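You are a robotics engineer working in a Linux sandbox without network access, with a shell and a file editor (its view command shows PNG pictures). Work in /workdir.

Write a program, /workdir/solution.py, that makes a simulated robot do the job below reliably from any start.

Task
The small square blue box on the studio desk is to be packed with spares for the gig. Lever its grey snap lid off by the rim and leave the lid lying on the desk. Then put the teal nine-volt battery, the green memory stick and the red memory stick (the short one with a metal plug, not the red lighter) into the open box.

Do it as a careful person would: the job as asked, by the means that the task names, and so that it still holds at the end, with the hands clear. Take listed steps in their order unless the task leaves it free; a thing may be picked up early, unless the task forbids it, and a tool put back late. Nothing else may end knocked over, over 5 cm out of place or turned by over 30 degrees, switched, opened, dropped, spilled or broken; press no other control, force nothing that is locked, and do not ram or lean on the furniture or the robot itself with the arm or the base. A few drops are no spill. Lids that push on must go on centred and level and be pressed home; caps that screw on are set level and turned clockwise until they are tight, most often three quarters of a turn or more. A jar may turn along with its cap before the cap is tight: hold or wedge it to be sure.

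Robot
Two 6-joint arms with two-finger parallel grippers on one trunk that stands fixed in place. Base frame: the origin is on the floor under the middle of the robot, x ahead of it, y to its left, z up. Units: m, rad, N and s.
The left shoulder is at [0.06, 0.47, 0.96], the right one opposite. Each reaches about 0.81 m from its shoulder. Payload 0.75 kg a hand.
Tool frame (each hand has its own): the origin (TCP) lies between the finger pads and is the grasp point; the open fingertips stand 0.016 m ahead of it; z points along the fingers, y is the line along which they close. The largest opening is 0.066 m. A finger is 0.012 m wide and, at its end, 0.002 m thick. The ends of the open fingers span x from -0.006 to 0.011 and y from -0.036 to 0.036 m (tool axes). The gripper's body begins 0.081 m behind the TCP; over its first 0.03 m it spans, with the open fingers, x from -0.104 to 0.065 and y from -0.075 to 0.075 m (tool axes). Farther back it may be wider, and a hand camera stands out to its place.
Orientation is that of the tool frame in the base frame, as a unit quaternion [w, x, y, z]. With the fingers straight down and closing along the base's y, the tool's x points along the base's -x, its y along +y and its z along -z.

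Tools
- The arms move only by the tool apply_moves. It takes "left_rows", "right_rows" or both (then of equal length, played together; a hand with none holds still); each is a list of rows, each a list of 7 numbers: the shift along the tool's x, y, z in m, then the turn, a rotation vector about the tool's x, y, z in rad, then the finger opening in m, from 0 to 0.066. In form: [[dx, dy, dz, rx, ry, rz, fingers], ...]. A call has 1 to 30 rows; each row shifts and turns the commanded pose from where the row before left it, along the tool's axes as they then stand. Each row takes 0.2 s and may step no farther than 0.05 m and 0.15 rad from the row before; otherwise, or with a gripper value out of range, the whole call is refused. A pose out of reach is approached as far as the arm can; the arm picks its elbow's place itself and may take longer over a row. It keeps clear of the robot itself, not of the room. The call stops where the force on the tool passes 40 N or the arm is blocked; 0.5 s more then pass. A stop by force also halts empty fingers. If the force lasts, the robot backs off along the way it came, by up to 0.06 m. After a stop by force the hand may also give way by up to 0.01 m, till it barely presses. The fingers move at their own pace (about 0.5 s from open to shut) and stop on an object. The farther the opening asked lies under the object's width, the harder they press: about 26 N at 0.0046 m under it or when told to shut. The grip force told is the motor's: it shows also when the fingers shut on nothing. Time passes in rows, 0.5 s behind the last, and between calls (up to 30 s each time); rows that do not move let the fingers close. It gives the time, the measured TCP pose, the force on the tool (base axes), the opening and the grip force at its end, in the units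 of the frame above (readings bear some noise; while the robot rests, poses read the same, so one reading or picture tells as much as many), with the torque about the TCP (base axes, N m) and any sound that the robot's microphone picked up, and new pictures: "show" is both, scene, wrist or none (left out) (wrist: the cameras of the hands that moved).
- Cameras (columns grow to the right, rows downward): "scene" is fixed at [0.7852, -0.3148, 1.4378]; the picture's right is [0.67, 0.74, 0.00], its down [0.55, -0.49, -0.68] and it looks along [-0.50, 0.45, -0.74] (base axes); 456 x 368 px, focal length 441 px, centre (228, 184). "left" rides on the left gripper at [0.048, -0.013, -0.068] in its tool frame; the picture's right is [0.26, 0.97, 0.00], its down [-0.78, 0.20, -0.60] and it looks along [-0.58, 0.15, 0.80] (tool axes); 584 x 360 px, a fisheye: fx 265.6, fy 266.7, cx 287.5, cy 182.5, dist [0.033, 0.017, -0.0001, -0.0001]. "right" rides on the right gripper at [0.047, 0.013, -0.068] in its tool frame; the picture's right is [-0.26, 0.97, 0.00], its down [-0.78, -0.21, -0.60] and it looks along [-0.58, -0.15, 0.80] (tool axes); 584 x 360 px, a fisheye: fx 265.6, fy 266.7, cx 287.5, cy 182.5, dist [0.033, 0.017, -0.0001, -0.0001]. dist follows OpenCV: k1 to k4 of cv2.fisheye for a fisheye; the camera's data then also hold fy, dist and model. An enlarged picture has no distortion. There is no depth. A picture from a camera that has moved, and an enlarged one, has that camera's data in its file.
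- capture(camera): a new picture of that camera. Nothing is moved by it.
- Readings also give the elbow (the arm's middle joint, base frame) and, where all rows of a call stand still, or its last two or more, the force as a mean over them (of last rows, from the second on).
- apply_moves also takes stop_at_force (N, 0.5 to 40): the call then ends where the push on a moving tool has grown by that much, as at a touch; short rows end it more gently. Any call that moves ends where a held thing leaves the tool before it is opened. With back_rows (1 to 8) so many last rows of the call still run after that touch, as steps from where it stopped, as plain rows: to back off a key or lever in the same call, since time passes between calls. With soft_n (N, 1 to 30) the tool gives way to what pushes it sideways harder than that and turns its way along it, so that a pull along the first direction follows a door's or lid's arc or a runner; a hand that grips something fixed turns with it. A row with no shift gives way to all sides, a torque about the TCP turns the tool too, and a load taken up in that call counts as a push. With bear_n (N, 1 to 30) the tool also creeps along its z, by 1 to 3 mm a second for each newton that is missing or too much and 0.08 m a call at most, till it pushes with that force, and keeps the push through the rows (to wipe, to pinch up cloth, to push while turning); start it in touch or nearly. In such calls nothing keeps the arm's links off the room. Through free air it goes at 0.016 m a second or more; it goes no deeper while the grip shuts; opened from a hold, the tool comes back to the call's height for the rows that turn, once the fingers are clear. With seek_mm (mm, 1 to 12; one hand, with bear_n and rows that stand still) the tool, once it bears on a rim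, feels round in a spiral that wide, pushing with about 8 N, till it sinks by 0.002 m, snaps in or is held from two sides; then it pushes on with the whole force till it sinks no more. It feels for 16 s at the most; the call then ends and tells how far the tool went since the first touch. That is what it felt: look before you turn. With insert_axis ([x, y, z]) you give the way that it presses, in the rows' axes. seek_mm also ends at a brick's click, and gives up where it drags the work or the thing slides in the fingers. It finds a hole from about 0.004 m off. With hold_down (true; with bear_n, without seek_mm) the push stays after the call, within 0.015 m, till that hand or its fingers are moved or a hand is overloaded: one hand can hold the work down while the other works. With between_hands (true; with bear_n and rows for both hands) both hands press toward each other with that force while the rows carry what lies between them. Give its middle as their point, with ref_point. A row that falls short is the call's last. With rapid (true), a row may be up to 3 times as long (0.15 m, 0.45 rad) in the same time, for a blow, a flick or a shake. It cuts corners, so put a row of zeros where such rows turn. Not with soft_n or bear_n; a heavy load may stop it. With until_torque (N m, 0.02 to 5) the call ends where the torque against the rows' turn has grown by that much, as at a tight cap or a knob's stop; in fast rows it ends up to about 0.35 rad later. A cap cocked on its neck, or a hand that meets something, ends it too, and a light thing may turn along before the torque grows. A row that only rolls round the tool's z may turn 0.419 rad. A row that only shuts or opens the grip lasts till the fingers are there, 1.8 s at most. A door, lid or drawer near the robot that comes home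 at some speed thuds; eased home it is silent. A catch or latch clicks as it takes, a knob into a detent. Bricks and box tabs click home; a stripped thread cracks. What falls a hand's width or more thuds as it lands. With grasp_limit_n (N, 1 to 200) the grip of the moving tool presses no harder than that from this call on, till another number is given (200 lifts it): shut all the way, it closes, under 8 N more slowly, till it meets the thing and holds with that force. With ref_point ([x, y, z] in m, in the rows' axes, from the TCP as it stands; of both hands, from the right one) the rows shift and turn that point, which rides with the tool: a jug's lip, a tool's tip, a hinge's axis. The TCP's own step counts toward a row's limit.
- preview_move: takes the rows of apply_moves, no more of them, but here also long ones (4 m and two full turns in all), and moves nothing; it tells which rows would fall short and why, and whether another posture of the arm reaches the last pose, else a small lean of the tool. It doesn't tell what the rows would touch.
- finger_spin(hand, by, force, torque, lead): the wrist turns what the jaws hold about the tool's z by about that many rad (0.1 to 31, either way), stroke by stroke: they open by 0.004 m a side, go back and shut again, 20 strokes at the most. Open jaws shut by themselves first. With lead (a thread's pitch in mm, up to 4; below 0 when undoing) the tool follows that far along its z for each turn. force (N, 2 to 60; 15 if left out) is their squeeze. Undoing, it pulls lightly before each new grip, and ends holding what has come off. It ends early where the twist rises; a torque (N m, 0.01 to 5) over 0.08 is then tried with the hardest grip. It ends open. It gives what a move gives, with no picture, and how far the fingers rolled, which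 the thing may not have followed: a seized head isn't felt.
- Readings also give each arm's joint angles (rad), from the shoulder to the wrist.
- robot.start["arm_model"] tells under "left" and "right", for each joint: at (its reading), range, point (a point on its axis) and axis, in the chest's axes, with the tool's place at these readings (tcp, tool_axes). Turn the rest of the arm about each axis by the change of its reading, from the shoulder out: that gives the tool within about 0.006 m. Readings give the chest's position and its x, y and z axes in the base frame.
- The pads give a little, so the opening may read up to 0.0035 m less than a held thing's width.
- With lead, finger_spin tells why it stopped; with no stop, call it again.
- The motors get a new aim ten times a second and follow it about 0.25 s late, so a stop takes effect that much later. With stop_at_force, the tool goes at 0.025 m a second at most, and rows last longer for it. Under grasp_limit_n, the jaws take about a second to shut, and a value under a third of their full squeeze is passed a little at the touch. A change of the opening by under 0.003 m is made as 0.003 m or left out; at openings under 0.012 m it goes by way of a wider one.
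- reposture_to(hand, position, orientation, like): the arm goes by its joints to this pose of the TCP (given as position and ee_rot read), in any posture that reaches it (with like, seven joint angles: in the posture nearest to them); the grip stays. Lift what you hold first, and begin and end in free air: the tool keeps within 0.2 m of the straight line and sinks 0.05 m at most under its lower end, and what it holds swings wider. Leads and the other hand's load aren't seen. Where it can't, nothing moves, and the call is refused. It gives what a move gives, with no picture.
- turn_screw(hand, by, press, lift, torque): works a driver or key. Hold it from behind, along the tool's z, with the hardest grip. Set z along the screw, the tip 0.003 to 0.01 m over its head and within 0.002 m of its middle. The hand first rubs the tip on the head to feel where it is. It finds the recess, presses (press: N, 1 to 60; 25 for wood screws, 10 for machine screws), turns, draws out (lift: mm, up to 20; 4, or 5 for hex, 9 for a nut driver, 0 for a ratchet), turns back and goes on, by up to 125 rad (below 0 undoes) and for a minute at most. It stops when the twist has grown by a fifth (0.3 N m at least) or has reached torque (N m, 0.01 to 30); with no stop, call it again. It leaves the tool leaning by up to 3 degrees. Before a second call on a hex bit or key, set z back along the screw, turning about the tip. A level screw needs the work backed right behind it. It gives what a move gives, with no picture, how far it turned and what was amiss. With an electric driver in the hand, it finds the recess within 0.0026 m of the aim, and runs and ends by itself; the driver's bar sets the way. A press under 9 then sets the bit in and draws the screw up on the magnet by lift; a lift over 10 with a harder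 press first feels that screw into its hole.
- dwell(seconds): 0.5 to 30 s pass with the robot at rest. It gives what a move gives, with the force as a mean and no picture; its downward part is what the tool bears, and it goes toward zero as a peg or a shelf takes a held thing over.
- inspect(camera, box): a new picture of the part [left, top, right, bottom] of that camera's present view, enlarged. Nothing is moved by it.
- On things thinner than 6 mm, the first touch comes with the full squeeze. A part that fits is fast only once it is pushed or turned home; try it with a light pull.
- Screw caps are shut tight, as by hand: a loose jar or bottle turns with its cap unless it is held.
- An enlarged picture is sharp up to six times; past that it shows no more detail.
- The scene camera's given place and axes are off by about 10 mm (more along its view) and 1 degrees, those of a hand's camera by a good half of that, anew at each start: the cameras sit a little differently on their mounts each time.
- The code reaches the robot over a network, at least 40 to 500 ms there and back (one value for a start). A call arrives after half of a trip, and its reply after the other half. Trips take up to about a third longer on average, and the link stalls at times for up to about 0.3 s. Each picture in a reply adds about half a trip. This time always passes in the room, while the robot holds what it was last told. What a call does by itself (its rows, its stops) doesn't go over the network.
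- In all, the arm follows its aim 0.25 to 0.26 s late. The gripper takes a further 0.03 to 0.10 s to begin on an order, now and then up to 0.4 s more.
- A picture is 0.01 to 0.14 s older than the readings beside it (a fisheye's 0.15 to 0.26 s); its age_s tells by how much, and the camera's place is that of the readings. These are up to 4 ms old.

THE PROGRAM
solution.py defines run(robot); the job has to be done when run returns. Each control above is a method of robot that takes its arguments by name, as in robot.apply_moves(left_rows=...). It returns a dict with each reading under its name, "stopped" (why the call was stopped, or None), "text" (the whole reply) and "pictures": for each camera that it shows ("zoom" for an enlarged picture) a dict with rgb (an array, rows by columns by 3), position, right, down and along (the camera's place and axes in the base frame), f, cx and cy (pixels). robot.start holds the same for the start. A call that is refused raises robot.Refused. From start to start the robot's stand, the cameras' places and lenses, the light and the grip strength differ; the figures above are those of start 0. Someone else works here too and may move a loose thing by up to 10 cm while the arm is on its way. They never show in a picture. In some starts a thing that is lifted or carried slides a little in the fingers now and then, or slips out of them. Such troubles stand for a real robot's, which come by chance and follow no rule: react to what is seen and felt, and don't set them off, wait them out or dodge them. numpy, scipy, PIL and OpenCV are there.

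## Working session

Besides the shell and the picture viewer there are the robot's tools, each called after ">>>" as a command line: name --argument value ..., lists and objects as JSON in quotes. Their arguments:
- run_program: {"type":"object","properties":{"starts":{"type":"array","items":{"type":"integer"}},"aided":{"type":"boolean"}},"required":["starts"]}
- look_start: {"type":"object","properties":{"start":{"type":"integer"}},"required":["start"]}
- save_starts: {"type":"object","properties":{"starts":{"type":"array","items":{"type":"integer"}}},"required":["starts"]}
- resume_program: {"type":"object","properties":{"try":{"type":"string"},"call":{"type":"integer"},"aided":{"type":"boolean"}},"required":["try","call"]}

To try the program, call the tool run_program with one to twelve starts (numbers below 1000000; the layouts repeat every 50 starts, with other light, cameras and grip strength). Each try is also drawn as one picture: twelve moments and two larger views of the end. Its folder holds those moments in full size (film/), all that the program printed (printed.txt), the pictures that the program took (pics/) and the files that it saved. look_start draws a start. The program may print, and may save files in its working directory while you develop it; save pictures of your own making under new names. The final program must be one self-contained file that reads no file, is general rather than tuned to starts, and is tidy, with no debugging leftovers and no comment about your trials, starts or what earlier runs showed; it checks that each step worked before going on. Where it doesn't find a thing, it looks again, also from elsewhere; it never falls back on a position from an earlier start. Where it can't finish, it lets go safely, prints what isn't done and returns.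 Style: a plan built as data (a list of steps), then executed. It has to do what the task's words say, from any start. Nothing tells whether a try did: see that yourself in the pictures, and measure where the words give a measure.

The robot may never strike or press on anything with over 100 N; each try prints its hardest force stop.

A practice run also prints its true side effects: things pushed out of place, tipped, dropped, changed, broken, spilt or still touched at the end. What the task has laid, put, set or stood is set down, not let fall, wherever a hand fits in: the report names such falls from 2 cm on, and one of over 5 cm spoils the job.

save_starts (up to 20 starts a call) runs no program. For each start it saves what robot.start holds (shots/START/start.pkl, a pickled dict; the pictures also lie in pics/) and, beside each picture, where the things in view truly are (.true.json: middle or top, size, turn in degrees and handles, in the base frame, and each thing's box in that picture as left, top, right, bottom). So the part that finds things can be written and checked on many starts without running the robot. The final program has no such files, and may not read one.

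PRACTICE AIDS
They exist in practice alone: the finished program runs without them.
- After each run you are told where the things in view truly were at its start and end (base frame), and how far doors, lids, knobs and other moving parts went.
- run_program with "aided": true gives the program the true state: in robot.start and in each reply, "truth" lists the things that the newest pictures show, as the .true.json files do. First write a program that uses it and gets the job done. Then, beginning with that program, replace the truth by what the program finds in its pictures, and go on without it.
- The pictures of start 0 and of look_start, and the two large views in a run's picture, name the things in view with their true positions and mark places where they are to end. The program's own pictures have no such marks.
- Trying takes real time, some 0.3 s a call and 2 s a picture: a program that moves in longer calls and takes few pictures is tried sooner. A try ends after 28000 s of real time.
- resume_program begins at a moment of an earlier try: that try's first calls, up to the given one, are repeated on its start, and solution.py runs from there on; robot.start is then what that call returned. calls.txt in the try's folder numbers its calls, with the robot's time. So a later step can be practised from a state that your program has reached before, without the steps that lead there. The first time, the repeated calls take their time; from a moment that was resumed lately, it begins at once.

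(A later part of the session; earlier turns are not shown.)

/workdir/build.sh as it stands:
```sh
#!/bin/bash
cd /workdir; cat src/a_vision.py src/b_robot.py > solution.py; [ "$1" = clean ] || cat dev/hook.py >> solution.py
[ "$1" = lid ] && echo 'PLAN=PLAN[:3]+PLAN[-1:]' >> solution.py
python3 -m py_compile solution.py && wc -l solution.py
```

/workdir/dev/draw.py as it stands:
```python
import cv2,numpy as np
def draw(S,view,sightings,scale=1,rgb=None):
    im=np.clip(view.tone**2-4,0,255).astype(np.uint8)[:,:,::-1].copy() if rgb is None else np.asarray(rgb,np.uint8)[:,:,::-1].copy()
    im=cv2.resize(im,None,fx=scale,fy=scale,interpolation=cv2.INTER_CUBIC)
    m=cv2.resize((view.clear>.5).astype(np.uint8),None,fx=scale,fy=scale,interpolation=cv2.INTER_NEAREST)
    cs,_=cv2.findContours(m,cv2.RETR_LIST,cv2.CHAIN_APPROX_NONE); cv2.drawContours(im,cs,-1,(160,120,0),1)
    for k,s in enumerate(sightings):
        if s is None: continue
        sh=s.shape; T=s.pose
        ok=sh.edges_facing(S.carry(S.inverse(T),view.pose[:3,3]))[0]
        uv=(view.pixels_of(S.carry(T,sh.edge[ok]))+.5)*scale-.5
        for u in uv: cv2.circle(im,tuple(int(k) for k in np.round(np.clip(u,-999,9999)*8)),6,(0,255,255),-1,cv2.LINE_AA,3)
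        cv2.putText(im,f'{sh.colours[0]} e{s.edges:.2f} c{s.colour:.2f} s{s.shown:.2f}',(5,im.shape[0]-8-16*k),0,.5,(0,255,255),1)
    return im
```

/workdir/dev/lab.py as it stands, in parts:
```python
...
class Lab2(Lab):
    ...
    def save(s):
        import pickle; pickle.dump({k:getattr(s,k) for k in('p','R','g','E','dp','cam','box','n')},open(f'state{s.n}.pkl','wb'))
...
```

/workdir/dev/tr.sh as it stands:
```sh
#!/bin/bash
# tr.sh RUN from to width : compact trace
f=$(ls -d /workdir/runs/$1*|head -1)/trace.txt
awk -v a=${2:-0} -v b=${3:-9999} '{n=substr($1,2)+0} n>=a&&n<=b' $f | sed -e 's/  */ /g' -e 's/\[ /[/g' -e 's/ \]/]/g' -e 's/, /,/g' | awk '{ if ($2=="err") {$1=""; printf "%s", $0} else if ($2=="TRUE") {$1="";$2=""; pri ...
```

```bash
cd /workdir && cat dev/hook.py; python3 - <<'E'
from PIL import Image
import glob
r='runs/090_start416/'
fs=[r+'film/03_44s.png',r+'film/04_63s.png',r+'film/05_81s.png',r+'pics/017_left.png',r+'pics/049_left.png',r+'pics/051_left.png']
ims=[Image.open(f).convert('RGB') for f in fs]
print([i.size for i in ims])
W=Image.new('RGB',(3*640,2*500))
for k,i in enumerate(ims):
    s=min(640/i.width,500/i.height); i=i.resize((int(i.width*s),int(i.height*s)))
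    W.paste(i,((k%3)*640,(k//3)*500))
W.save('viz/m416.png')
E
```

```text
# ======== development hook
import sys as _sys, pickle as _pk, time as _tm
_sys.path.insert(0,'/workdir/dev')
from draw import draw as _draw
np.set_printoptions(precision=1,suppress=True,linewidth=200)
class _NS: pass
_S=_NS(); _S.carry=carry; _S.inverse=inverse
_log=open('trace.txt','w'); _st=dict(n=0,k=0,truth='')
def _p(*a): print(f"[{_st['n']}]",*a,file=_log,flush=True)
def _i(v): return ','.join(f'{k*1e3:.0f}' for k in v)
class _Robot:
    def __init__(s,r): s.r=r; s.start=r.start; s.Refused=r.Refused
    def __getattr__(s,name):
        def f(**kw):
            r=getattr(s.r,name)(**kw); _st['n']+=1
            _st['F']={a:r.get(a+'_ft_force') for a in('left','right')}
            if r.get('heard') or r.get('stopped'): _p('   HEARD',r.get('heard'),r.get('stopped'))
            if r.get('truth'):
                ts=[f"{t['name'].split()[-1]} {np.round(np.array(t['centre'])*1e3).astype(int).tolist()} y{t['yaw']:.0f} t{t['tilt']}" for t in r['truth'] if t['name'][:4] in('ear ','nine','memo')]
                new=[t for t in ts if t not in _st['truth']]
                if new: _p('      TRUE',' | '.join(new)); _st['truth']=ts
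            return r
        return f
def _wrap(name):
    f=getattr(Job,name)
    def g(self,*a,**k):
        _p('==',name,*[getattr(x,'name',x if isinstance(x,Grip) else '') for x in a]); return f(self,*a,**k)
    setattr(Job,name,g)
for _n in 'ease_off survey close_in spring_snap slide_lid lift_off_lip lever_up lay_lid pick let_go pass_over lower_into_box look_into_box recover'.split():
    if hasattr(Job,_n): _wrap(_n)
_drive=Job.drive
def _d(self,commands,*a,**k):
    r={}
    try: r=_drive(self,commands,*a,**k); return r
    except Setback as e: _p('   STOP',e); raise
    finally: _p('  ',' '.join(f"{x.name[0]} {_i(x.reading[:3,3])} lag {_i((x.reading-x.command)[:3,3])} w{x.width*1e3:.1f} f{x.squeeze:.0f} F{np.linalg.norm(_st['F'][x.name]):.0f}" for x in commands))
Job.drive=_d
_go=Job.go
def _g(self,goals,*a,**k):
    r=_go(self,goals,*a,**k)
    _p('      err',*[_i((x.tool-g)[:3,3]) for x,g in goals.items()])
    return r
Job.go=_g
_bs=best_sighting
def best_sighting(view,shape,guesses,spread):
    s=_bs(view,shape,guesses,spread); _st['k']+=1
    name=[k for k,v in globals().items() if v is shape][0]
    tag=f"v{_st['n']:03d}_{_st['k']:03d}_{name}"
    if s is not None:
        _p(f"      {tag} {'near' if spread is NEAR else 'hand' if spread is IN_HAND else 'inbox' if spread.side==0.008 else 'wide'} e{s.edges:.2f} c{s.colour:.2f} s{s.shown:.2f} at {_i(s.pose[:3,3])} yaw{heading(s.pose):.0f} lean{lean(s.pose):.0f} d {_i((s.pose-guesses[0])[:3,3])}")
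    cv2.imwrite(tag+'.jpg',_draw(_S,view,[s],1,view.rgb),[cv2.IMWRITE_JPEG_QUALITY,88])
    _pk.dump(dict(pic=view.pic,pose=view.pose,clear=view.clear>.5,shape=name,guesses=guesses,spread=tuple(spread),got=s and s[1:]),open(tag+'.pkl','wb'))
    return s
_vi=View.__init__
def _v(self,picture): _vi(self,picture); self.rgb=picture['rgb']; self.pic=picture
View.__init__=_v
_fm=fit_mount
def fit_mount(shots,nominal):
    T,q=_fm(shots,nominal); _p('   mount',(T-nominal)[:3,3]*1e3,round(q,2)); return T,q
_bd=bare_desk
def bare_desk(s):
    b=_bd(s); _st['k']+=1
    ims=[np.clip(v.sample(np.asarray(v.rgb,np.float32),v.pixels_of(x.pose[:3,3]+DESK_PATCH))*v.sample(v.clear,v.pixels_of(x.pose[:3,3]+DESK_PATCH))[...,None],0,255).astype(np.uint8)[:,:,::-1] for v,x in s]
    cv2.imwrite(f"bare{_st['n']:03d}.png",np.hstack([cv2.cvtColor((b*255).astype(np.uint8),cv2.COLOR_GRAY2BGR)]+ims)); return b
_sl=Job.slide_lid
def _s(self,wedge,pusher):
    fix=lambda x:(x.pose,x.edges)
    _pk.dump(dict(n=_st['n'],arms=[(a.command,a.opening,a.mount,a.level) for a in self.arms],desk=self.desk,boxes=[wedge.box.pose,pusher.box.pose],rot=pusher.rotation),open(f"state{_st['n']:03d}.pkl",'wb'))
    return _sl(self,wedge,pusher)
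Job.slide_lid=_s
_run=run
def run(robot):
    pics=robot.start.get('pictures') or {}; robot.start['pictures']=pics
    for c in('left','right'):
        if c not in pics: pics[c]=robot.capture(camera=c)['pictures'][c]
    t=_tm.process_time(); _run(_Robot(robot)); _p('cpu',_tm.process_time()-t)
[(640, 400), (640, 400), (640, 400), (584, 360), (584, 360), (584, 360)]
```

View /workdir/viz/m416.png

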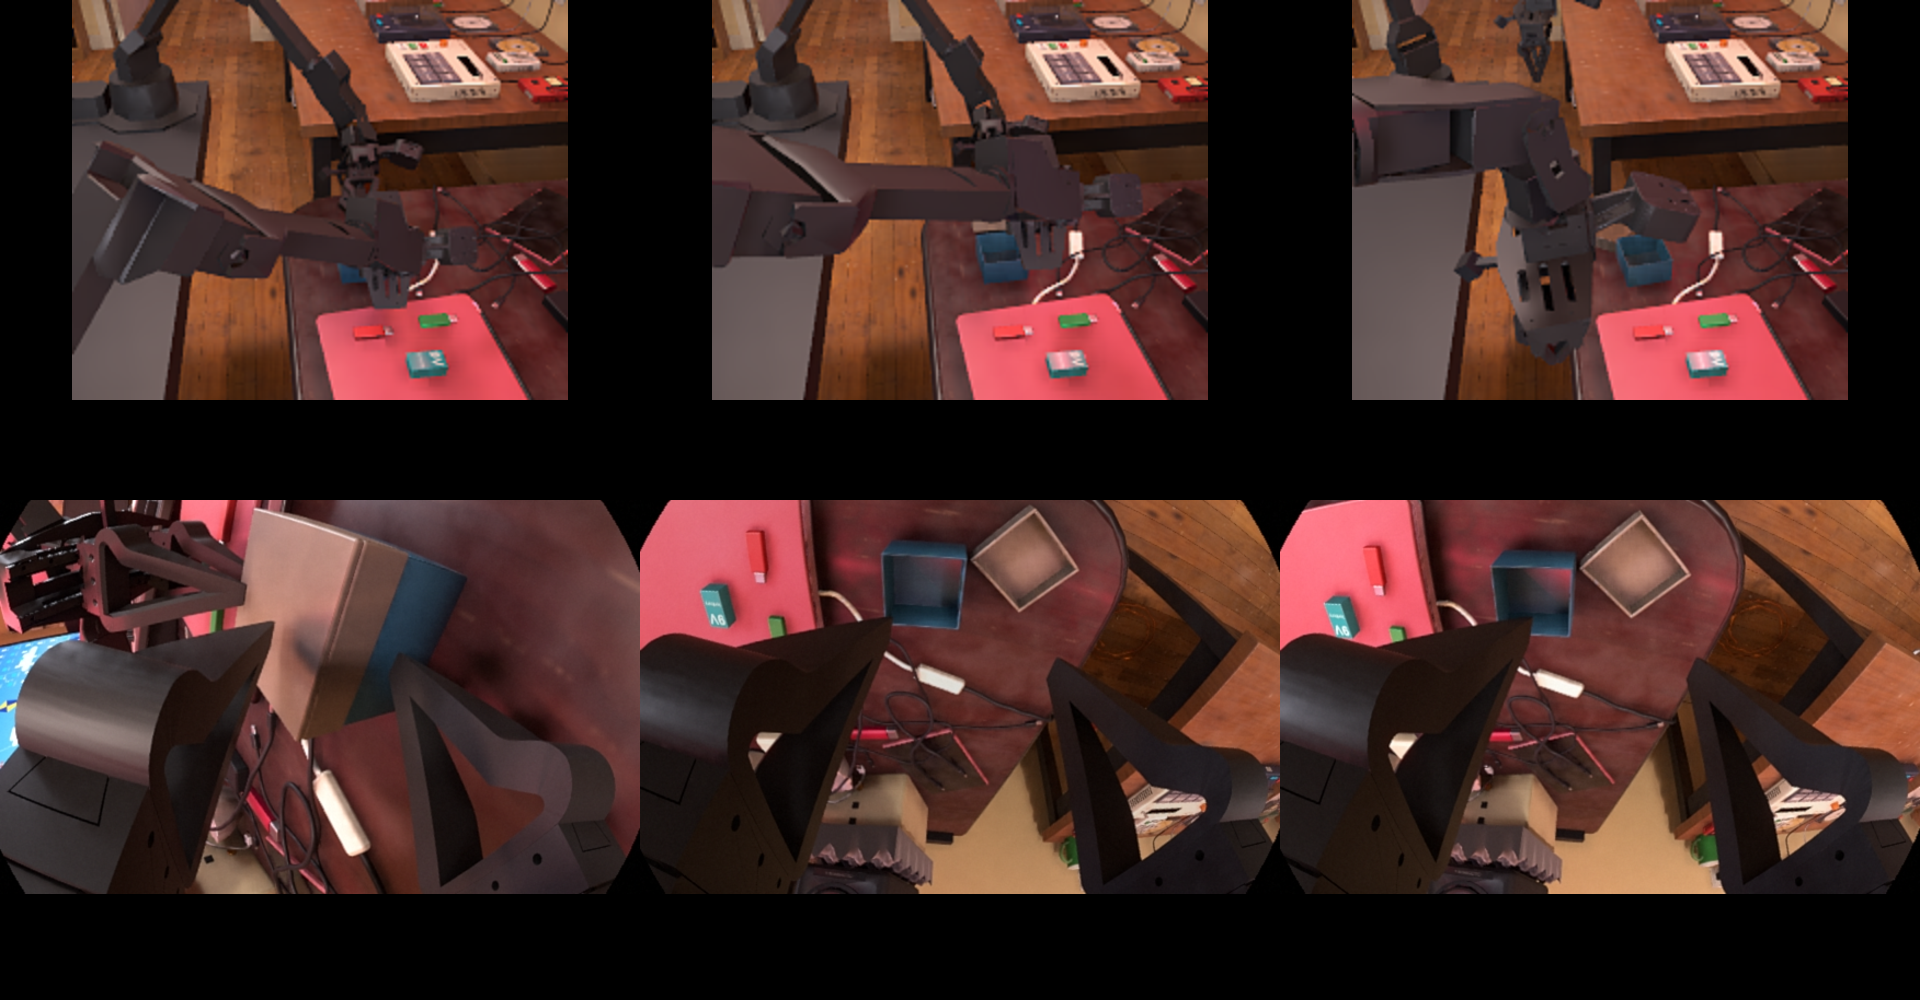

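```bash
cd /workdir && cp solution.py dev/solution_090.py && cp src/b_robot.py dev/b_robot_090.py && ./build.sh
```

```text
1500 solution.py
```

>>> run_program --starts '[416,415]' --aided true

```text
start 416: the program ran to its end; ended at 248 s after 124 calls; force stops 0; side effects: none; picture: runs/091_start416/film.png
truly, at the start (base frame, m): ear plug box middle [0.44, 0.03, 0.771], turned -90.0 degrees; nine volt battery middle [0.48, -0.19, 0.792], turned -90.0 degrees; memory stick middle [0.426, -0.13, 0.787], turned -90.0 degrees; memory stick middle [0.516, -0.12, 0.787], turned -90.0 degrees; ear plug box lid middle [0.44, 0.03, 0.803], turned -90.0 degrees; white adapter lead middle [0.515, -0.023, 0.759]; laptop lid middle [0.476, -0.241, 0.78], turned to -0.0 degrees (shut 0.0, open 103.0); video adapter middle [0.57, 0.065, 0.755], turned 76.0 degrees; usb plug middle [0.516, -0.03, 0.754], turned 80.0 degrees; laptop middle [0.483, -0.241, 0.761], turned -86.0 degrees; loose usb cable middle [0.609, 0.082, 0.755]; jack plug middle [0.572, -0.044, 0.754], turned 13.0 degrees; usb plug middle [0.627, 0.216, 0.754], turned -62.0 degrees
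truly, at the end (base frame, m): ear plug box middle [0.439, 0.033, 0.771], turned -89.0 degrees; nine volt battery middle [0.443, 0.03, 0.762], turned -9.0 degrees; memory stick middle [0.443, 0.033, 0.783], turned -39.0 degrees; memory stick middle [0.444, 0.034, 0.775], turned -39.0 degrees; laptop lid middle [0.476, -0.241, 0.78], turned to -0.0 degrees (shut 0.0, open 103.0); laptop middle [0.483, -0.241, 0.761], turned -86.0 degrees; ear plug box lid middle [0.434, 0.153, 0.761], turned -87.0 degrees; kick fader middle [0.414, -0.548, 0.815], slid to -0.0 (shut 0.0, open 0.08); first f key middle [0.464, -0.574, 0.856], turned to -0.0 degrees (shut 0.0, open 4.0); snare fader middle [0.414, -0.583, 0.815], slid to -0.0 (shut 0.0, open 0.08); first g key middle [0.46, -0.598, 0.855], turned to -0.0 degrees (shut 0.0, open 4.0); hats fader middle [0.414, -0.617, 0.815], slid to -0.0 (shut 0.0, open 0.08); first a key middle [0.46, -0.62, 0.855], turned to -0.0 degrees (shut 0.0, open 4.0); first b key middle [0.465, -0.644, 0.856], turned to -0.0 degrees (shut 0.0, open 4.0); bass fader middle [0.414, -0.652, 0.815], slid to -0.0 (shut 0.0, open 0.08); usb plug middle [0.627, 0.216, 0.754], turned -62.0 degrees
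truly, parts that move: laptop lid turns from 0 (shut) to 103 (open) degrees: -0 at the start, -0 to -0 on the way, -0 at the end; kick fader slides from 0 (shut) to 80 (open) mm: -0 at the start, -0 to -0 on the way, -0 at the end; first f key turns from 0 (shut) to 4 (open) degrees: -0 at the start, -0 to -0 on the way, -0 at the end; snare fader slides from 0 (shut) to 80 (open) mm: -0 at the start, -0 to -0 on the way, -0 at the end; first f sharp key turns from 0 (shut) to 6 (open) degrees: -0 at the start, -0 to -0 on the way, -0 at the end; first g key turns from 0 (shut) to 4 (open) degrees: -0 at the start, -0 to -0 on the way, -0 at the end; hats fader slides from 0 (shut) to 80 (open) mm: -0 at the start, -0 to -0 on the way, -0 at the end; first g sharp key turns from 0 (shut) to 6 (open) degrees: -0 at the start, -0 to -0 on the way, -0 at the end
put the battery into the box: the battery has moved
put the battery into the box: stopped in row 5 (right hand): the held thing left the tool; the commanded pose is now the measured one
Done.

start 415: the program ran to its end; ended at 263 s after 157 calls; force stops 0; side effects: none; picture: runs/091_start415/film.png
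truly, at the start (base frame, m): ear plug box middle [0.44, 0.13, 0.771], turned -90.0 degrees; nine volt battery middle [0.48, -0.09, 0.792], turned -90.0 degrees; memory stick middle [0.426, -0.03, 0.787], turned -90.0 degrees; memory stick middle [0.516, -0.02, 0.787], turned -90.0 degrees; ear plug box lid middle [0.44, 0.13, 0.803], turned -90.0 degrees; laptop lid middle [0.476, -0.141, 0.78], turned to -0.0 degrees (shut 0.0, open 103.0); laptop middle [0.483, -0.141, 0.761], turned -86.0 degrees; video adapter middle [0.57, 0.165, 0.755], turned 76.0 degrees; usb plug middle [0.627, 0.316, 0.754], turned -62.0 degrees; loose usb cable middle [0.609, 0.182, 0.755]; white adapter lead middle [0.515, 0.077, 0.759]; usb plug middle [0.516, 0.07, 0.754], turned 80.0 degrees; jack plug middle [0.572, 0.056, 0.754], turned 13.0 degrees; kick fader middle [0.414, -0.448, 0.815], slid to -0.0 (shut 0.0, open 0.08); usb plug middle [0.624, 0.031, 0.754], turned 38.0 degrees; loose audio cable middle [0.702, 0.159, 0.763]
truly, at the end (base frame, m): ear plug box middle [0.435, 0.13, 0.771], turned -97.0 degrees; nine volt battery middle [0.437, 0.127, 0.762], turned -97.0 degrees; memory stick middle [0.436, 0.128, 0.783], turned -147.0 degrees; memory stick middle [0.434, 0.13, 0.775], turned -137.0 degrees; ear plug box lid middle [0.432, 0.253, 0.761], turned -110.0 degrees; snare fader middle [0.414, -0.483, 0.815], slid to -0.0 (shut 0.0, open 0.08); hats fader middle [0.414, -0.517, 0.815], slid to -0.0 (shut 0.0, open 0.08); laptop lid middle [0.476, -0.141, 0.78], turned to -0.0 degrees (shut 0.0, open 103.0); red keyboard octave down button middle [0.575, -0.421, 0.88], slid to -0.0 (shut 0.0, open 0.002); bass fader middle [0.414, -0.552, 0.815], slid to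 -0.0 (shut 0.0, open 0.08); laptop middle [0.483, -0.141, 0.761], turned -86.0 degrees; keys fader middle [0.414, -0.586, 0.815], slid to -0.0 (shut 0.0, open 0.08); red keyboard cutoff knob middle [0.557, -0.559, 0.886], turned to 108.0 degrees (shut 0.0, open 270.0); video adapter middle [0.57, 0.165, 0.755], turned 76.0 degrees; guitar fader middle [0.414, -0.621, 0.815], slid to -0.0 (shut 0.0, open 0.08); white adapter lead middle [0.515, 0.077, 0.759]
truly, parts that move: laptop lid turns from 0 (shut) to 103 (open) degrees: -0 at the start, -0 to -0 on the way, -0 at the end; kick fader slides from 0 (shut) to 80 (open) mm: -0 at the start, -0 to -0 on the way, -0 at the end; first f key turns from 0 (shut) to 4 (open) degrees: -0 at the start, -0 to -0 on the way, -0 at the end; snare fader slides from 0 (shut) to 80 (open) mm: -0 at the start, -0 to -0 on the way, -0 at the end; first g key turns from 0 (shut) to 4 (open) degrees: -0 at the start, -0 to -0 on the way, -0 at the end; first f sharp key turns from 0 (shut) to 6 (open) degrees: -0 at the start, -0 to -0 on the way, -0 at the end; hats fader slides from 0 (shut) to 80 (open) mm: -0 at the start, -0 to -0 on the way, -0 at the end; first a key turns from 0 (shut) to 4 (open) degrees: -0 at the start, -0 to -0 on the way, -0 at the end
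Done.
```

```bash
cd /workdir && cat > solution.py <<'E'
def run(robot):
    s=robot.start
    for k in s:
        if k.startswith('left') or k in('stopped','time','heard'): print(k,s[k])
    for t in s.get('truth') or []:
        if t['name'][:4] in('ear ','nine','memo'): print(t['name'],t['centre'],t['yaw'],t.get('tilt'))
    for c in('left','right','scene'):
        r=robot.capture(camera=c)
        for t in r.get('truth') or []:
            if t['name'][:4] in('ear ','nine','memo'): print(c,t['name'],t['centre'],t['yaw'],t.get('tilt'))
E
sed -n 28,40p runs/090_start416/calls.txt; grep -n -i "stop" runs/090_start415/calls.txt runs/090_start416/calls.txt; sed -n 130,217p runs/090_start415/calls.txt | tr '\n' ';' | sed 's/ s apply_moves//g'; dev/tr.sh 091_start416 22 42 200
```

```text
28 52.3 s apply_moves
29 54.0 s apply_moves
30 56.6 s apply_moves
31 57.9 s apply_moves
32 59.9 s apply_moves
33 62.8 s apply_moves
34 64.5 s apply_moves
35 66.1 s apply_moves
36 67.8 s apply_moves
37 70.5 s apply_moves
38 73.3 s apply_moves
39 75.5 s capture
40 77.1 s apply_moves
130 229.6 s capture;131 233.4;132 235.8;133 238.8;134 238.9 s capture;135 241.5;136 243.6;137 246.2;138 248.5;139 251.2;140 253.2;141 255.7;142 257.7;143 259.5;144 259.8 s capture;145 263.8;146 265.6;147 267.2;148 268.6;149 269.9;150 270.9;151 271.0 s capture;152 272.6;153 274.4;154 277.1;155 279.7;156 281.1;157 282.2;158 284.2;159 286.0;160 287.2;161 290.9;162 293.3;163 295.2;164 296.6;165 297.9;166 299.0;167 299.1 s capture;168 300.1;169 301.7;170 303.5;171 305.5;172 307.1;173 309.8;174 312.7;175 315.4;176 317.6;177 317.7 s capture;178 320.1;179 322.1;180 322.5 s capture;181 326.0;182 329.0;183 331.0;184 332.8;185 334.3;186 335.7;187 336.7;188 336.8 s capture;189 338.4;190 340.6;191 342.2;192 344.5;193 346.1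;194 347.1;195 349.4;196 351.2;197 352.4;198 355.2;199 357.4;200 359.9;201 361.7;202 363.1;203 364.6;204 364.7 s capture;205 366.4;206 368.6;207 370.2;208 372.4;209 374.1;210 375.6;211 377.4;212 379.2;213 380.6;214 381.8;215 383.0;216 384.7;217 386.9;
  T  box [437,29,774] y-90 t5 | lid [437,32,806] y-90 t5
[22] l 449,68,816 lag -1,9,-14 w45.6 f2 F9 r 454,-15,831 lag -2,-8,-15 w18.4 f2 F12
  T  box [439,29,776] y-89 t8 | lid [439,33,808] y-89 t8
[23] l 451,69,816 lag 1,11,-13 w45.8 f3 F11 r 456,-14,835 lag 1,-8,-7 w18.4 f2 F13
[24] HEARD pop None
  T  box [438,23,771] y-88 t0 | lid [437,40,806] y-90 t4
[24] l 446,62,818 lag -3,6,-11 w45.2 f0 F5 r 453,-8,837 lag -2,-3,1 w18.0 f0 F13
[24] == slide_lid 
  T  lid [437,43,807] y-90 t6
[25] l 446,62,818 lag -3,5,-10 w45.0 f0 F4 r 453,-5,839 lag -2,-3,3 w18.0 f0 F19
[25] == lever_up 
  T  box [439,20,771] y-89 t0 | lid [438,44,811] y-90 t13
[26] l 447,61,820 lag -3,5,-9 w34.0 f0 F4
  T  lid [438,44,811] y-90 t14
[27] r 456,-5,861 lag -3,-5,-21 w18.0 f0 F9 err 2,0,1
[28] r 452,-43,935 lag -1,1,-12 w18.0 f0 F21 err -0,-0,2
  T  box [441,30,771] y-89 t0 | lid [441,44,822] y-89 t38
[29] l 450,56,835 lag -0,-1,7 w14.4 f31 F5
  T  box [439,33,771] y-89 t0 | lid [442,46,864] y-89 t39
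[30] l 451,58,877 lag -3,4,-19 w14.0 f31 F12 err 2,2,-4
[30] == lay_lid 
  T  lid [441,141,867] y-89 t40
[31] l 449,150,879 lag 2,1,-10 w13.6 f31 F19 err 4,2,1
  T  lid [434,139,786] y-90 t40
[32] l 443,149,798 lag -1,2,5 w13.6 f31 F16 err -1,0,1
  T  lid [435,141,781] y-90 t37
[33] l 444,149,798 lag -1,2,6 w29.6 f0 F14
  T  lid [435,145,771] y-90 t18
[34] l 444,147,781 lag -1,2,5 w44.4 f0 F18 err -1,1,-1
  T  lid [434,153,761] y-87 t0
[35] l 443,211,781 lag -3,-2,-7 w44.2 f0 F17 err 1,-0,-1
[36] l 442,234,804 lag -2,1,-10 w44.4 f0 F18 err 0,2,-3
[36] == survey
[37] r 303,-301,998 lag 4,-2,-0 w18.0 f0 F16 err 3,-1,3
[38] l 444,234,876 lag -2,1,-10 w44.4 f0 F15 err 3,-0,0
[39] l 382,62,962 lag 2,5,3 w59.6 f0 F25 err 3,-0,2
 v039_020 OPEN_BOX near e0.86 c0.93 s0.97 at 447,36,749 yaw5 lean2 d -1,4,-2
 v040_021 OPEN_BOX near e0.83 c0.91 s1.00 at 439,28,751 yaw1 lean1 d -1,-7,4
[41] l 371,88,957 lag 2,3,-12 w59.6 f0 F24 err -0,3,-0
 v041_023 OPEN_BOX near e0.79 c0.85 s0.91 at 441,36,747 yaw4 lean1 d 1,1,-1
 v041_024 LID near e0.95 c1.00 s1.00 at 429,159,747 yaw6 lean1 d -13,7,-4
[42] l 302,301,996 lag 1,-0,3 w59.6 f0 F15 err 2,1,5
```

>>> resume_program --try "090_start416" --call 32 --aided true

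```text
start 416: the program ran to its end; ended at 62 s after 3 calls; force stops 0; side effects: pick tub lid is still touched; picture: runs/092_start416/film.png
truly, at the start (base frame, m): ear plug box middle [0.44, 0.03, 0.771], turned -90.0 degrees; nine volt battery middle [0.48, -0.19, 0.792], turned -90.0 degrees; memory stick middle [0.426, -0.13, 0.787], turned -90.0 degrees; memory stick middle [0.516, -0.12, 0.787], turned -90.0 degrees; ear plug box lid middle [0.44, 0.03, 0.803], turned -90.0 degrees; white adapter lead middle [0.515, -0.023, 0.759]; laptop lid middle [0.476, -0.241, 0.78], turned to -0.0 degrees (shut 0.0, open 103.0); video adapter middle [0.57, 0.065, 0.755], turned 76.0 degrees; usb plug middle [0.516, -0.03, 0.754], turned 80.0 degrees; laptop middle [0.483, -0.241, 0.761], turned -86.0 degrees; loose usb cable middle [0.609, 0.082, 0.755]; jack plug middle [0.572, -0.044, 0.754], turned 13.0 degrees; usb plug middle [0.627, 0.216, 0.754], turned -62.0 degrees
truly, at the end (base frame, m): ear plug box middle [0.439, 0.035, 0.771], turned -87.0 degrees; nine volt battery middle [0.48, -0.19, 0.792], turned -90.0 degrees; memory stick middle [0.426, -0.13, 0.787], turned -90.0 degrees; memory stick middle [0.516, -0.12, 0.787], turned -90.0 degrees; ear plug box lid middle [0.443, 0.142, 0.85], turned -93.0 degrees; white adapter lead middle [0.515, -0.023, 0.759]; usb plug middle [0.516, -0.03, 0.754], turned 80.0 degrees; video adapter middle [0.57, 0.065, 0.755], turned 76.0 degrees; jack plug middle [0.572, -0.044, 0.754], turned 13.0 degrees; loose usb cable middle [0.609, 0.082, 0.755]; laptop lid middle [0.476, -0.241, 0.78], turned to -0.0 degrees (shut 0.0, open 103.0); usb plug middle [0.624, -0.069, 0.754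], turned 38.0 degrees; laptop middle [0.483, -0.241, 0.761], turned -86.0 degrees; loose audio cable middle [0.702, 0.059, 0.763]; lighter middle [0.699, -0.018, 0.757], turned -164.0 degrees; loose usb cable middle [0.703, 0.031, 0.758]
truly, parts that move: laptop lid turns from 0 (shut) to 103 (open) degrees: -0 at the start, -0 to -0 on the way, -0 at the end; kick fader slides from 0 (shut) to 80 (open) mm: -0 at the start, -0 to -0 on the way, -0 at the end; first f key turns from 0 (shut) to 4 (open) degrees: -0 at the start, -0 to -0 on the way, -0 at the end; snare fader slides from 0 (shut) to 80 (open) mm: -0 at the start, -0 to -0 on the way, -0 at the end; first f sharp key turns from 0 (shut) to 6 (open) degrees: -0 at the start, -0 to -0 on the way, -0 at the end; first g key turns from 0 (shut) to 4 (open) degrees: -0 at the start, -0 to -0 on the way, -0 at the end; hats fader slides from 0 (shut) to 80 (open) mm: -0 at the start, -0 to -0 on the way, -0 at the end; first g sharp key turns from 0 (shut) to 6 (open) degrees: -0 at the start, -0 to -0 on the way, -0 at the end
stopped None
time 59.9
left_position [0.4493, 0.1505, 0.8808]
left_ee_rot [-0.003, -0.031, 0.87, -0.493]
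left_ft_force [14.3, -8.1, -9.7]
left_moment [0.1, -0.1, 0.43]
left_gripper_width 0.014
left_finger_force 30.8
left_joint angles [0.368, 0.506, 0.0, 1.84, 1.401, 0.93, -0.567]
left_elbow [0.2442, 0.399, 1.194]
left joints allow a turn about the tool's z of [2.443, -3.491]
ear plug box [0.439, 0.035, 0.771] -87.0 0
nine volt battery [0.48, -0.19, 0.792] -90.0 0
memory stick [0.426, -0.13, 0.787] -90.0 0
memory stick [0.516, -0.12, 0.787] -90.0 0
ear plug box lid [0.443, 0.141, 0.85] -93.0 68
left ear plug box [0.439, 0.035, 0.771] -87.0 0
left nine volt battery [0.48, -0.19, 0.792] -90.0 0
left memory stick [0.426, -0.13, 0.787] -90.0 0
left memory stick [0.516, -0.12, 0.787] -90.0 0
left ear plug box lid [0.443, 0.142, 0.85] -93.0 68
right ear plug box [0.439, 0.035, 0.771] -87.0 0
right nine volt battery [0.48, -0.19, 0.792] -90.0 0
right memory stick [0.426, -0.13, 0.787] -90.0 0
right memory stick [0.516, -0.12, 0.787] -90.0 0
right ear plug box lid [0.443, 0.142, 0.85] -93.0 68
scene ear plug box [0.439, 0.035, 0.771] -87.0 0
scene nine volt battery [0.48, -0.19, 0.792] -90.0 0
scene memory stick [0.426, -0.13, 0.787] -90.0 0
scene memory stick [0.516, -0.12, 0.787] -90.0 0
scene ear plug box lid [0.443, 0.142, 0.85] -93.0 68
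```

>>> resume_program --try "090_start416" --call 33 --aided true

```text
start 416: the program ran to its end; ended at 64 s after 3 calls; force stops 1, the hardest at 40 N; side effects: pick tub lid is still touched; picture: runs/093_start416/film.png
truly, at the start (base frame, m): ear plug box middle [0.44, 0.03, 0.771], turned -90.0 degrees; nine volt battery middle [0.48, -0.19, 0.792], turned -90.0 degrees; memory stick middle [0.426, -0.13, 0.787], turned -90.0 degrees; memory stick middle [0.516, -0.12, 0.787], turned -90.0 degrees; ear plug box lid middle [0.44, 0.03, 0.803], turned -90.0 degrees; white adapter lead middle [0.515, -0.023, 0.759]; laptop lid middle [0.476, -0.241, 0.78], turned to -0.0 degrees (shut 0.0, open 103.0); video adapter middle [0.57, 0.065, 0.755], turned 76.0 degrees; usb plug middle [0.516, -0.03, 0.754], turned 80.0 degrees; laptop middle [0.483, -0.241, 0.761], turned -86.0 degrees; loose usb cable middle [0.609, 0.082, 0.755]; jack plug middle [0.572, -0.044, 0.754], turned 13.0 degrees; usb plug middle [0.627, 0.216, 0.754], turned -62.0 degrees
truly, at the end (base frame, m): ear plug box middle [0.439, 0.035, 0.771], turned -87.0 degrees; nine volt battery middle [0.48, -0.19, 0.792], turned -90.0 degrees; memory stick middle [0.426, -0.13, 0.787], turned -90.0 degrees; memory stick middle [0.516, -0.12, 0.787], turned -90.0 degrees; ear plug box lid middle [0.442, 0.139, 0.788], turned -91.0 degrees; video adapter middle [0.57, 0.065, 0.755], turned 76.0 degrees; white adapter lead middle [0.515, -0.023, 0.759]; usb plug middle [0.516, -0.03, 0.754], turned 80.0 degrees; loose usb cable middle [0.609, 0.082, 0.755]; usb plug middle [0.627, 0.216, 0.754], turned -62.0 degrees; jack plug middle [0.572, -0.044, 0.754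], turned 13.0 degrees; laptop lid middle [0.476, -0.241, 0.78], turned to -0.0 degrees (shut 0.0, open 103.0); usb plug middle [0.624, -0.069, 0.754], turned 38.0 degrees; laptop middle [0.483, -0.241, 0.761], turned -86.0 degrees; loose audio cable middle [0.702, 0.059, 0.763]; loose usb cable middle [0.703, 0.031, 0.758]
truly, parts that move: laptop lid turns from 0 (shut) to 103 (open) degrees: -0 at the start, -0 to -0 on the way, -0 at the end
stopped stopped in row 10 (left hand): the force on the tool passed its limit at 40 N (the readings are from after the stop); the commanded pose is now the measured one
time 62.8
left_position [0.4481, 0.1489, 0.8178]
left_ee_rot [-0.001, -0.026, 0.864, -0.503]
left_ft_force [-3.2, 2.0, 1.7]
left_moment [0.33, -0.17, 0.42]
left_gripper_width 0.0142
left_finger_force 30.8
left_joint angles [0.367, 0.67, 0.0, 1.838, 1.541, 0.934, -0.789]
left_elbow [0.2782, 0.386, 1.158]
left joints allow a turn about the tool's z of [2.269, -3.84]
ear plug box [0.439, 0.035, 0.771] -87.0 0
nine volt battery [0.48, -0.19, 0.792] -90.0 0
memory stick [0.426, -0.13, 0.787] -90.0 0
memory stick [0.516, -0.12, 0.787] -90.0 0
ear plug box lid [0.442, 0.139, 0.788] -92.0 67
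left ear plug box [0.439, 0.035, 0.771] -87.0 0
left nine volt battery [0.48, -0.19, 0.792] -90.0 0
left memory stick [0.426, -0.13, 0.787] -90.0 0
left memory stick [0.516, -0.12, 0.787] -90.0 0
left ear plug box lid [0.442, 0.139, 0.788] -92.0 67
right ear plug box [0.439, 0.035, 0.771] -87.0 0
right nine volt battery [0.48, -0.19, 0.792] -90.0 0
right memory stick [0.426, -0.13, 0.787] -90.0 0
right memory stick [0.516, -0.12, 0.787] -90.0 0
right ear plug box lid [0.442, 0.139, 0.788] -91.0 67
scene ear plug box [0.439, 0.035, 0.771] -87.0 0
scene nine volt battery [0.48, -0.19, 0.792] -90.0 0
scene memory stick [0.426, -0.13, 0.787] -90.0 0
scene memory stick [0.516, -0.12, 0.787] -90.0 0
scene ear plug box lid [0.442, 0.139, 0.788] -91.0 67
```

```bash
cd /workdir && cat dev/from_hang.py; sed -n 535,560p dev/solution_090.py; grep -n "^LID\|^SHUT_BOX\|^OPEN_BOX" -A3 dev/solution_090.py | head -30; ls runs/090_start415/pics | grep png | tail -42 | tr '\n' ' '; ls runs/090_start415/film
```

```text
# ======== resume with the lid hanging
def _from_hang(job):
    L=job.left; L.opening=0.0; L.command=shifted(L.reading,[0,0,0.012])
    box=Sighting(SHUT_BOX,pose(None,[0.388,0.075,0.747]),1,1,1); job.known[BOX]=box
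    wedge,pusher=levers(job.left,job.right,box)
    L.load=Load(LID,None,L.width,wedge.pitch,L.tool)
    job.go({L: shifted(L.tool, (wedge.at(0, CARRIED_RIM, L.width) - L.tool)[2, 3] * UP)},step=0.008, within=0.006)
    job.robot.capture(camera='scene')
    job.lay_lid(wedge,0.012,(np.linalg.norm(DESK_PATCH,axis=-1)>0.05)*1.0)
    job.robot.capture(camera='scene')
PLAN=[Step('hang',_from_hang,(),1,False),PLAN[2],PLAN[-1]]
    return pose(rotation, place - rotation @ TIP)


def backed_off(tool, distance):
    return shifted(tool, -distance * tool[:3, 2])


class Arm:
    """What is known of one arm. Poses are in the base frame as this arm's own camera sees it."""

    def __init__(self, name, start):
        model = start["arm_model"][name]
        self.name, self.side = name, 1 if name == "left" else -1
        self.chain = np.vstack([model["point"], model["tcp"]]) + start["chest position"]
        self.axes, self.chain_angles = np.array(model["axis"]), np.array(model["at"])
        self.shoulder, elbow, wrist, tcp = self.chain[[1, 3, 5, 7]]
        self.span = np.linalg.norm(elbow - self.shoulder) + np.linalg.norm(wrist - elbow)
        self.hand_length = np.linalg.norm(tcp - wrist)
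        self.read(start)
        self.command, self.opening = self.reading, float(np.clip(self.width, 0, FULL_OPENING))
        self.mount = inverse(self.reading) @ View(start["pictures"][name]).pose
        self.level = np.eye(3)
        self.load = None

    def read(self, reply):
        w, x, y, z = reply[self.name + "_ee_rot"]
188:SHUT_BOX = Shape(((-35, -35, 0), (35, 35, 42), "blue"), ((-36, -36, 42), (36, 36, 64), "grey"))
189:OPEN_BOX = Shape(((-35, -35, 0), (35, 35, 42), "blue"), ((-33, -33, 42), (33, 33, 42.1), "blue"), busy=True)
190:LID = Shape(((-36, -36, 0), (36, 36, 22), "grey"))
191-BATTERY = Shape(((-22.5, -13, 0), (22.5, 13, 17), "teal"), busy=True)
192-BATTERY_ON_EDGE = Shape(((-22.5, -8.5, 0), (22.5, 8.5, 26), "teal"), busy=True)
193-GREEN_STICK, RED_STICK = stick("green"), stick("red")
157_scene.png 159_right.png 161_scene.png 162_right.png 163_right.png 165_left.png 167_right.png 170_left.png 171_left.png 172_scene.png 173_left.png 174_left.png 175_left.png 176_left.png 179_left.png 183_left.png 190_left.png 192_left.png 193_left.png 194_left.png 197_left.png 202_left.png 204_left.png 205_left.png 208_scene.png 209_left.png 210_left.png 211_scene.png 213_right.png 214_right.png 215_right.png 216_right.png 219_right.png 223_right.png 231_left.png 232_left.png 234_left.png 235_left.png 237_left.png 240_left.png 241_left.png 249_left.png 00_0s.png
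01_18s.png
02_40s.png
03_70s.png
04_90s.png
05_111s.png
06_140s.png
07_166s.png
08_209s.png
09_274s.png
10_323s.png
11_387s.png
```

View /workdir/runs/090_start415/film.png

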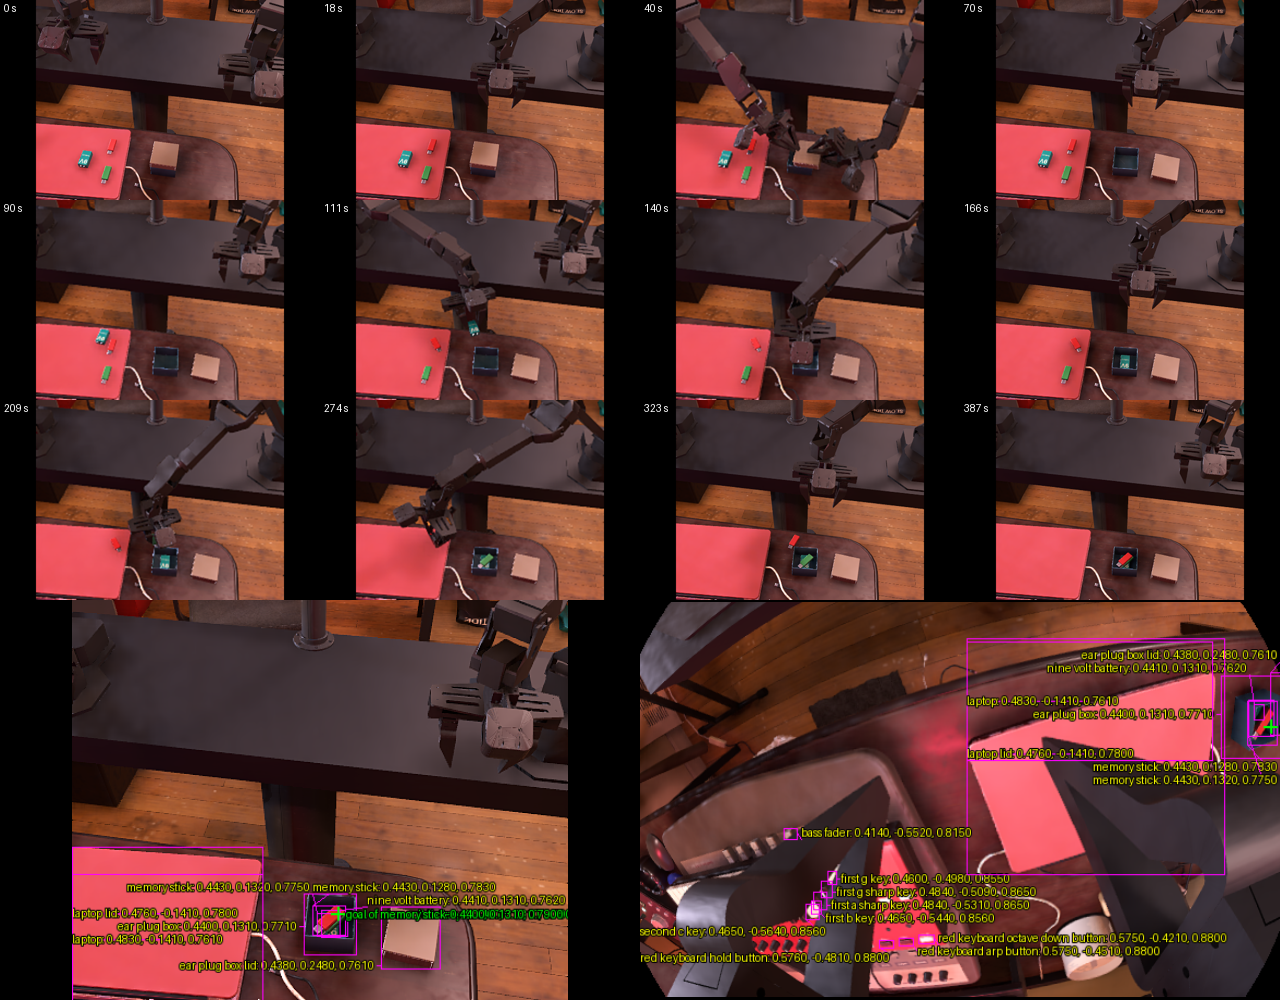

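>>> resume_program --try "090_start415" --call 168 --aided true

```text
start 415: the program ran to its end; ended at 301 s after 3 calls; force stops 1, the hardest at 40 N; side effects: none; picture: runs/094_start415/film.png
truly, at the start (base frame, m): ear plug box middle [0.44, 0.13, 0.771], turned -90.0 degrees; nine volt battery middle [0.48, -0.09, 0.792], turned -90.0 degrees; memory stick middle [0.426, -0.03, 0.787], turned -90.0 degrees; memory stick middle [0.516, -0.02, 0.787], turned -90.0 degrees; ear plug box lid middle [0.44, 0.13, 0.803], turned -90.0 degrees; laptop lid middle [0.476, -0.141, 0.78], turned to -0.0 degrees (shut 0.0, open 103.0); laptop middle [0.483, -0.141, 0.761], turned -86.0 degrees; video adapter middle [0.57, 0.165, 0.755], turned 76.0 degrees; usb plug middle [0.627, 0.316, 0.754], turned -62.0 degrees; loose usb cable middle [0.609, 0.182, 0.755]; white adapter lead middle [0.515, 0.077, 0.759]; usb plug middle [0.516, 0.07, 0.754], turned 80.0 degrees; jack plug middle [0.572, 0.056, 0.754], turned 13.0 degrees; kick fader middle [0.414, -0.448, 0.815], slid to -0.0 (shut 0.0, open 0.08); usb plug middle [0.624, 0.031, 0.754], turned 38.0 degrees; loose audio cable middle [0.702, 0.159, 0.763]
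truly, at the end (base frame, m): ear plug box middle [0.44, 0.131, 0.771], turned -85.0 degrees; nine volt battery middle [0.441, 0.131, 0.762], turned -85.0 degrees; memory stick middle [0.367, 0.085, 0.754], turned -107.0 degrees; memory stick middle [0.443, 0.132, 0.775], turned -125.0 degrees; white adapter lead middle [0.515, 0.077, 0.759]; usb plug middle [0.516, 0.07, 0.754], turned 80.0 degrees; ear plug box lid middle [0.438, 0.248, 0.761], turned -96.0 degrees; jack plug middle [0.572, 0.056, 0.754], turned 13.0 degrees; laptop lid middle [0.476, -0.141, 0.78], turned to -0.0 degrees (shut 0.0, open 103.0); laptop middle [0.483, -0.141, 0.761], turned -86.0 degrees; loose usb cable middle [0.609, 0.182, 0.755]; usb plug middle [0.624, 0.031, 0.754], turned 38.0 degrees; first f key middle [0.464, -0.474, 0.856], turned to -0.0 degrees (shut 0.0, open 4.0); first g key middle [0.46, -0.498, 0.855], turned to -0.0 degrees (shut 0.0, open 4.0); first a key middle [0.46, -0.52, 0.855], turned to -0.0 degrees (shut 0.0, open 4.0); first a sharp key middle [0.484, -0.531, 0.865], turned to -0.0 degrees (shut 0.0, open 6.0)
truly, parts that move: laptop lid turns from 0 (shut) to 103 (open) degrees: -0 at the start, -0 to -0 on the way, -0 at the end; kick fader slides from 0 (shut) to 80 (open) mm: -0 at the start, -0 to -0 on the way, -0 at the end; first f key turns from 0 (shut) to 4 (open) degrees: -0 at the start, -0 to -0 on the way, -0 at the end; snare fader slides from 0 (shut) to 80 (open) mm: -0 at the start, -0 to -0 on the way, -0 at the end; first g key turns from 0 (shut) to 4 (open) degrees: -0 at the start, -0 to -0 on the way, -0 at the end; first f sharp key turns from 0 (shut) to 6 (open) degrees: -0 at the start, -0 to -0 on the way, -0 at the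 end; hats fader slides from 0 (shut) to 80 (open) mm: -0 at the start, -0 to -0 on the way, -0 at the end; first a key turns from 0 (shut) to 4 (open) degrees: -0 at the start, -0 to -0 on the way, -0 at the end
stopped stopped in row 1 (left hand): the force on the tool passed its limit at 40 N (the readings are from after the stop); the commanded pose is now the measured one
time 300.1
left_position [0.3761, 0.0844, 0.7674]
left_ee_rot [-0.009, 0.17, 0.985, 0.002]
left_ft_force [-9.0, 11.5, 1.2]
left_mean force [3.17, -0.91, 16.84]
left_moment [-0.33, -0.18, 0.03]
left_gripper_width 0.0203
left_finger_force 0.2
left_joint angles [0.88, 0.773, 0.0, 1.386, 0.012, 1.002, 0.531]
left_elbow [0.2211, 0.276, 1.1332]
left joints allow a turn about the tool's z of [3.491, -2.443]
ear plug box [0.44, 0.131, 0.771] -85.0 0
nine volt battery [0.441, 0.131, 0.762] -85.0 0
memory stick [0.367, 0.085, 0.754] -107.0 0
memory stick [0.443, 0.132, 0.775] -125.0 0
ear plug box lid [0.438, 0.248, 0.761] -96.0 0
left ear plug box [0.44, 0.131, 0.771] -85.0 0
left nine volt battery [0.441, 0.131, 0.762] -85.0 0
left memory stick [0.367, 0.085, 0.754] -107.0 0
left memory stick [0.443, 0.132, 0.775] -125.0 0
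left ear plug box lid [0.438, 0.248, 0.761] -96.0 0
right ear plug box [0.44, 0.131, 0.771] -85.0 0
right nine volt battery [0.441, 0.131, 0.762] -85.0 0
right memory stick [0.367, 0.085, 0.754] -107.0 0
right memory stick [0.443, 0.132, 0.775] -125.0 0
right ear plug box lid [0.438, 0.248, 0.761] -96.0 0
scene ear plug box [0.44, 0.131, 0.771] -85.0 0
scene nine volt battery [0.441, 0.131, 0.762] -85.0 0
scene memory stick [0.367, 0.085, 0.754] -107.0 0
scene memory stick [0.443, 0.132, 0.775] -125.0 0
scene ear plug box lid [0.438, 0.248, 0.761] -96.0 0
```

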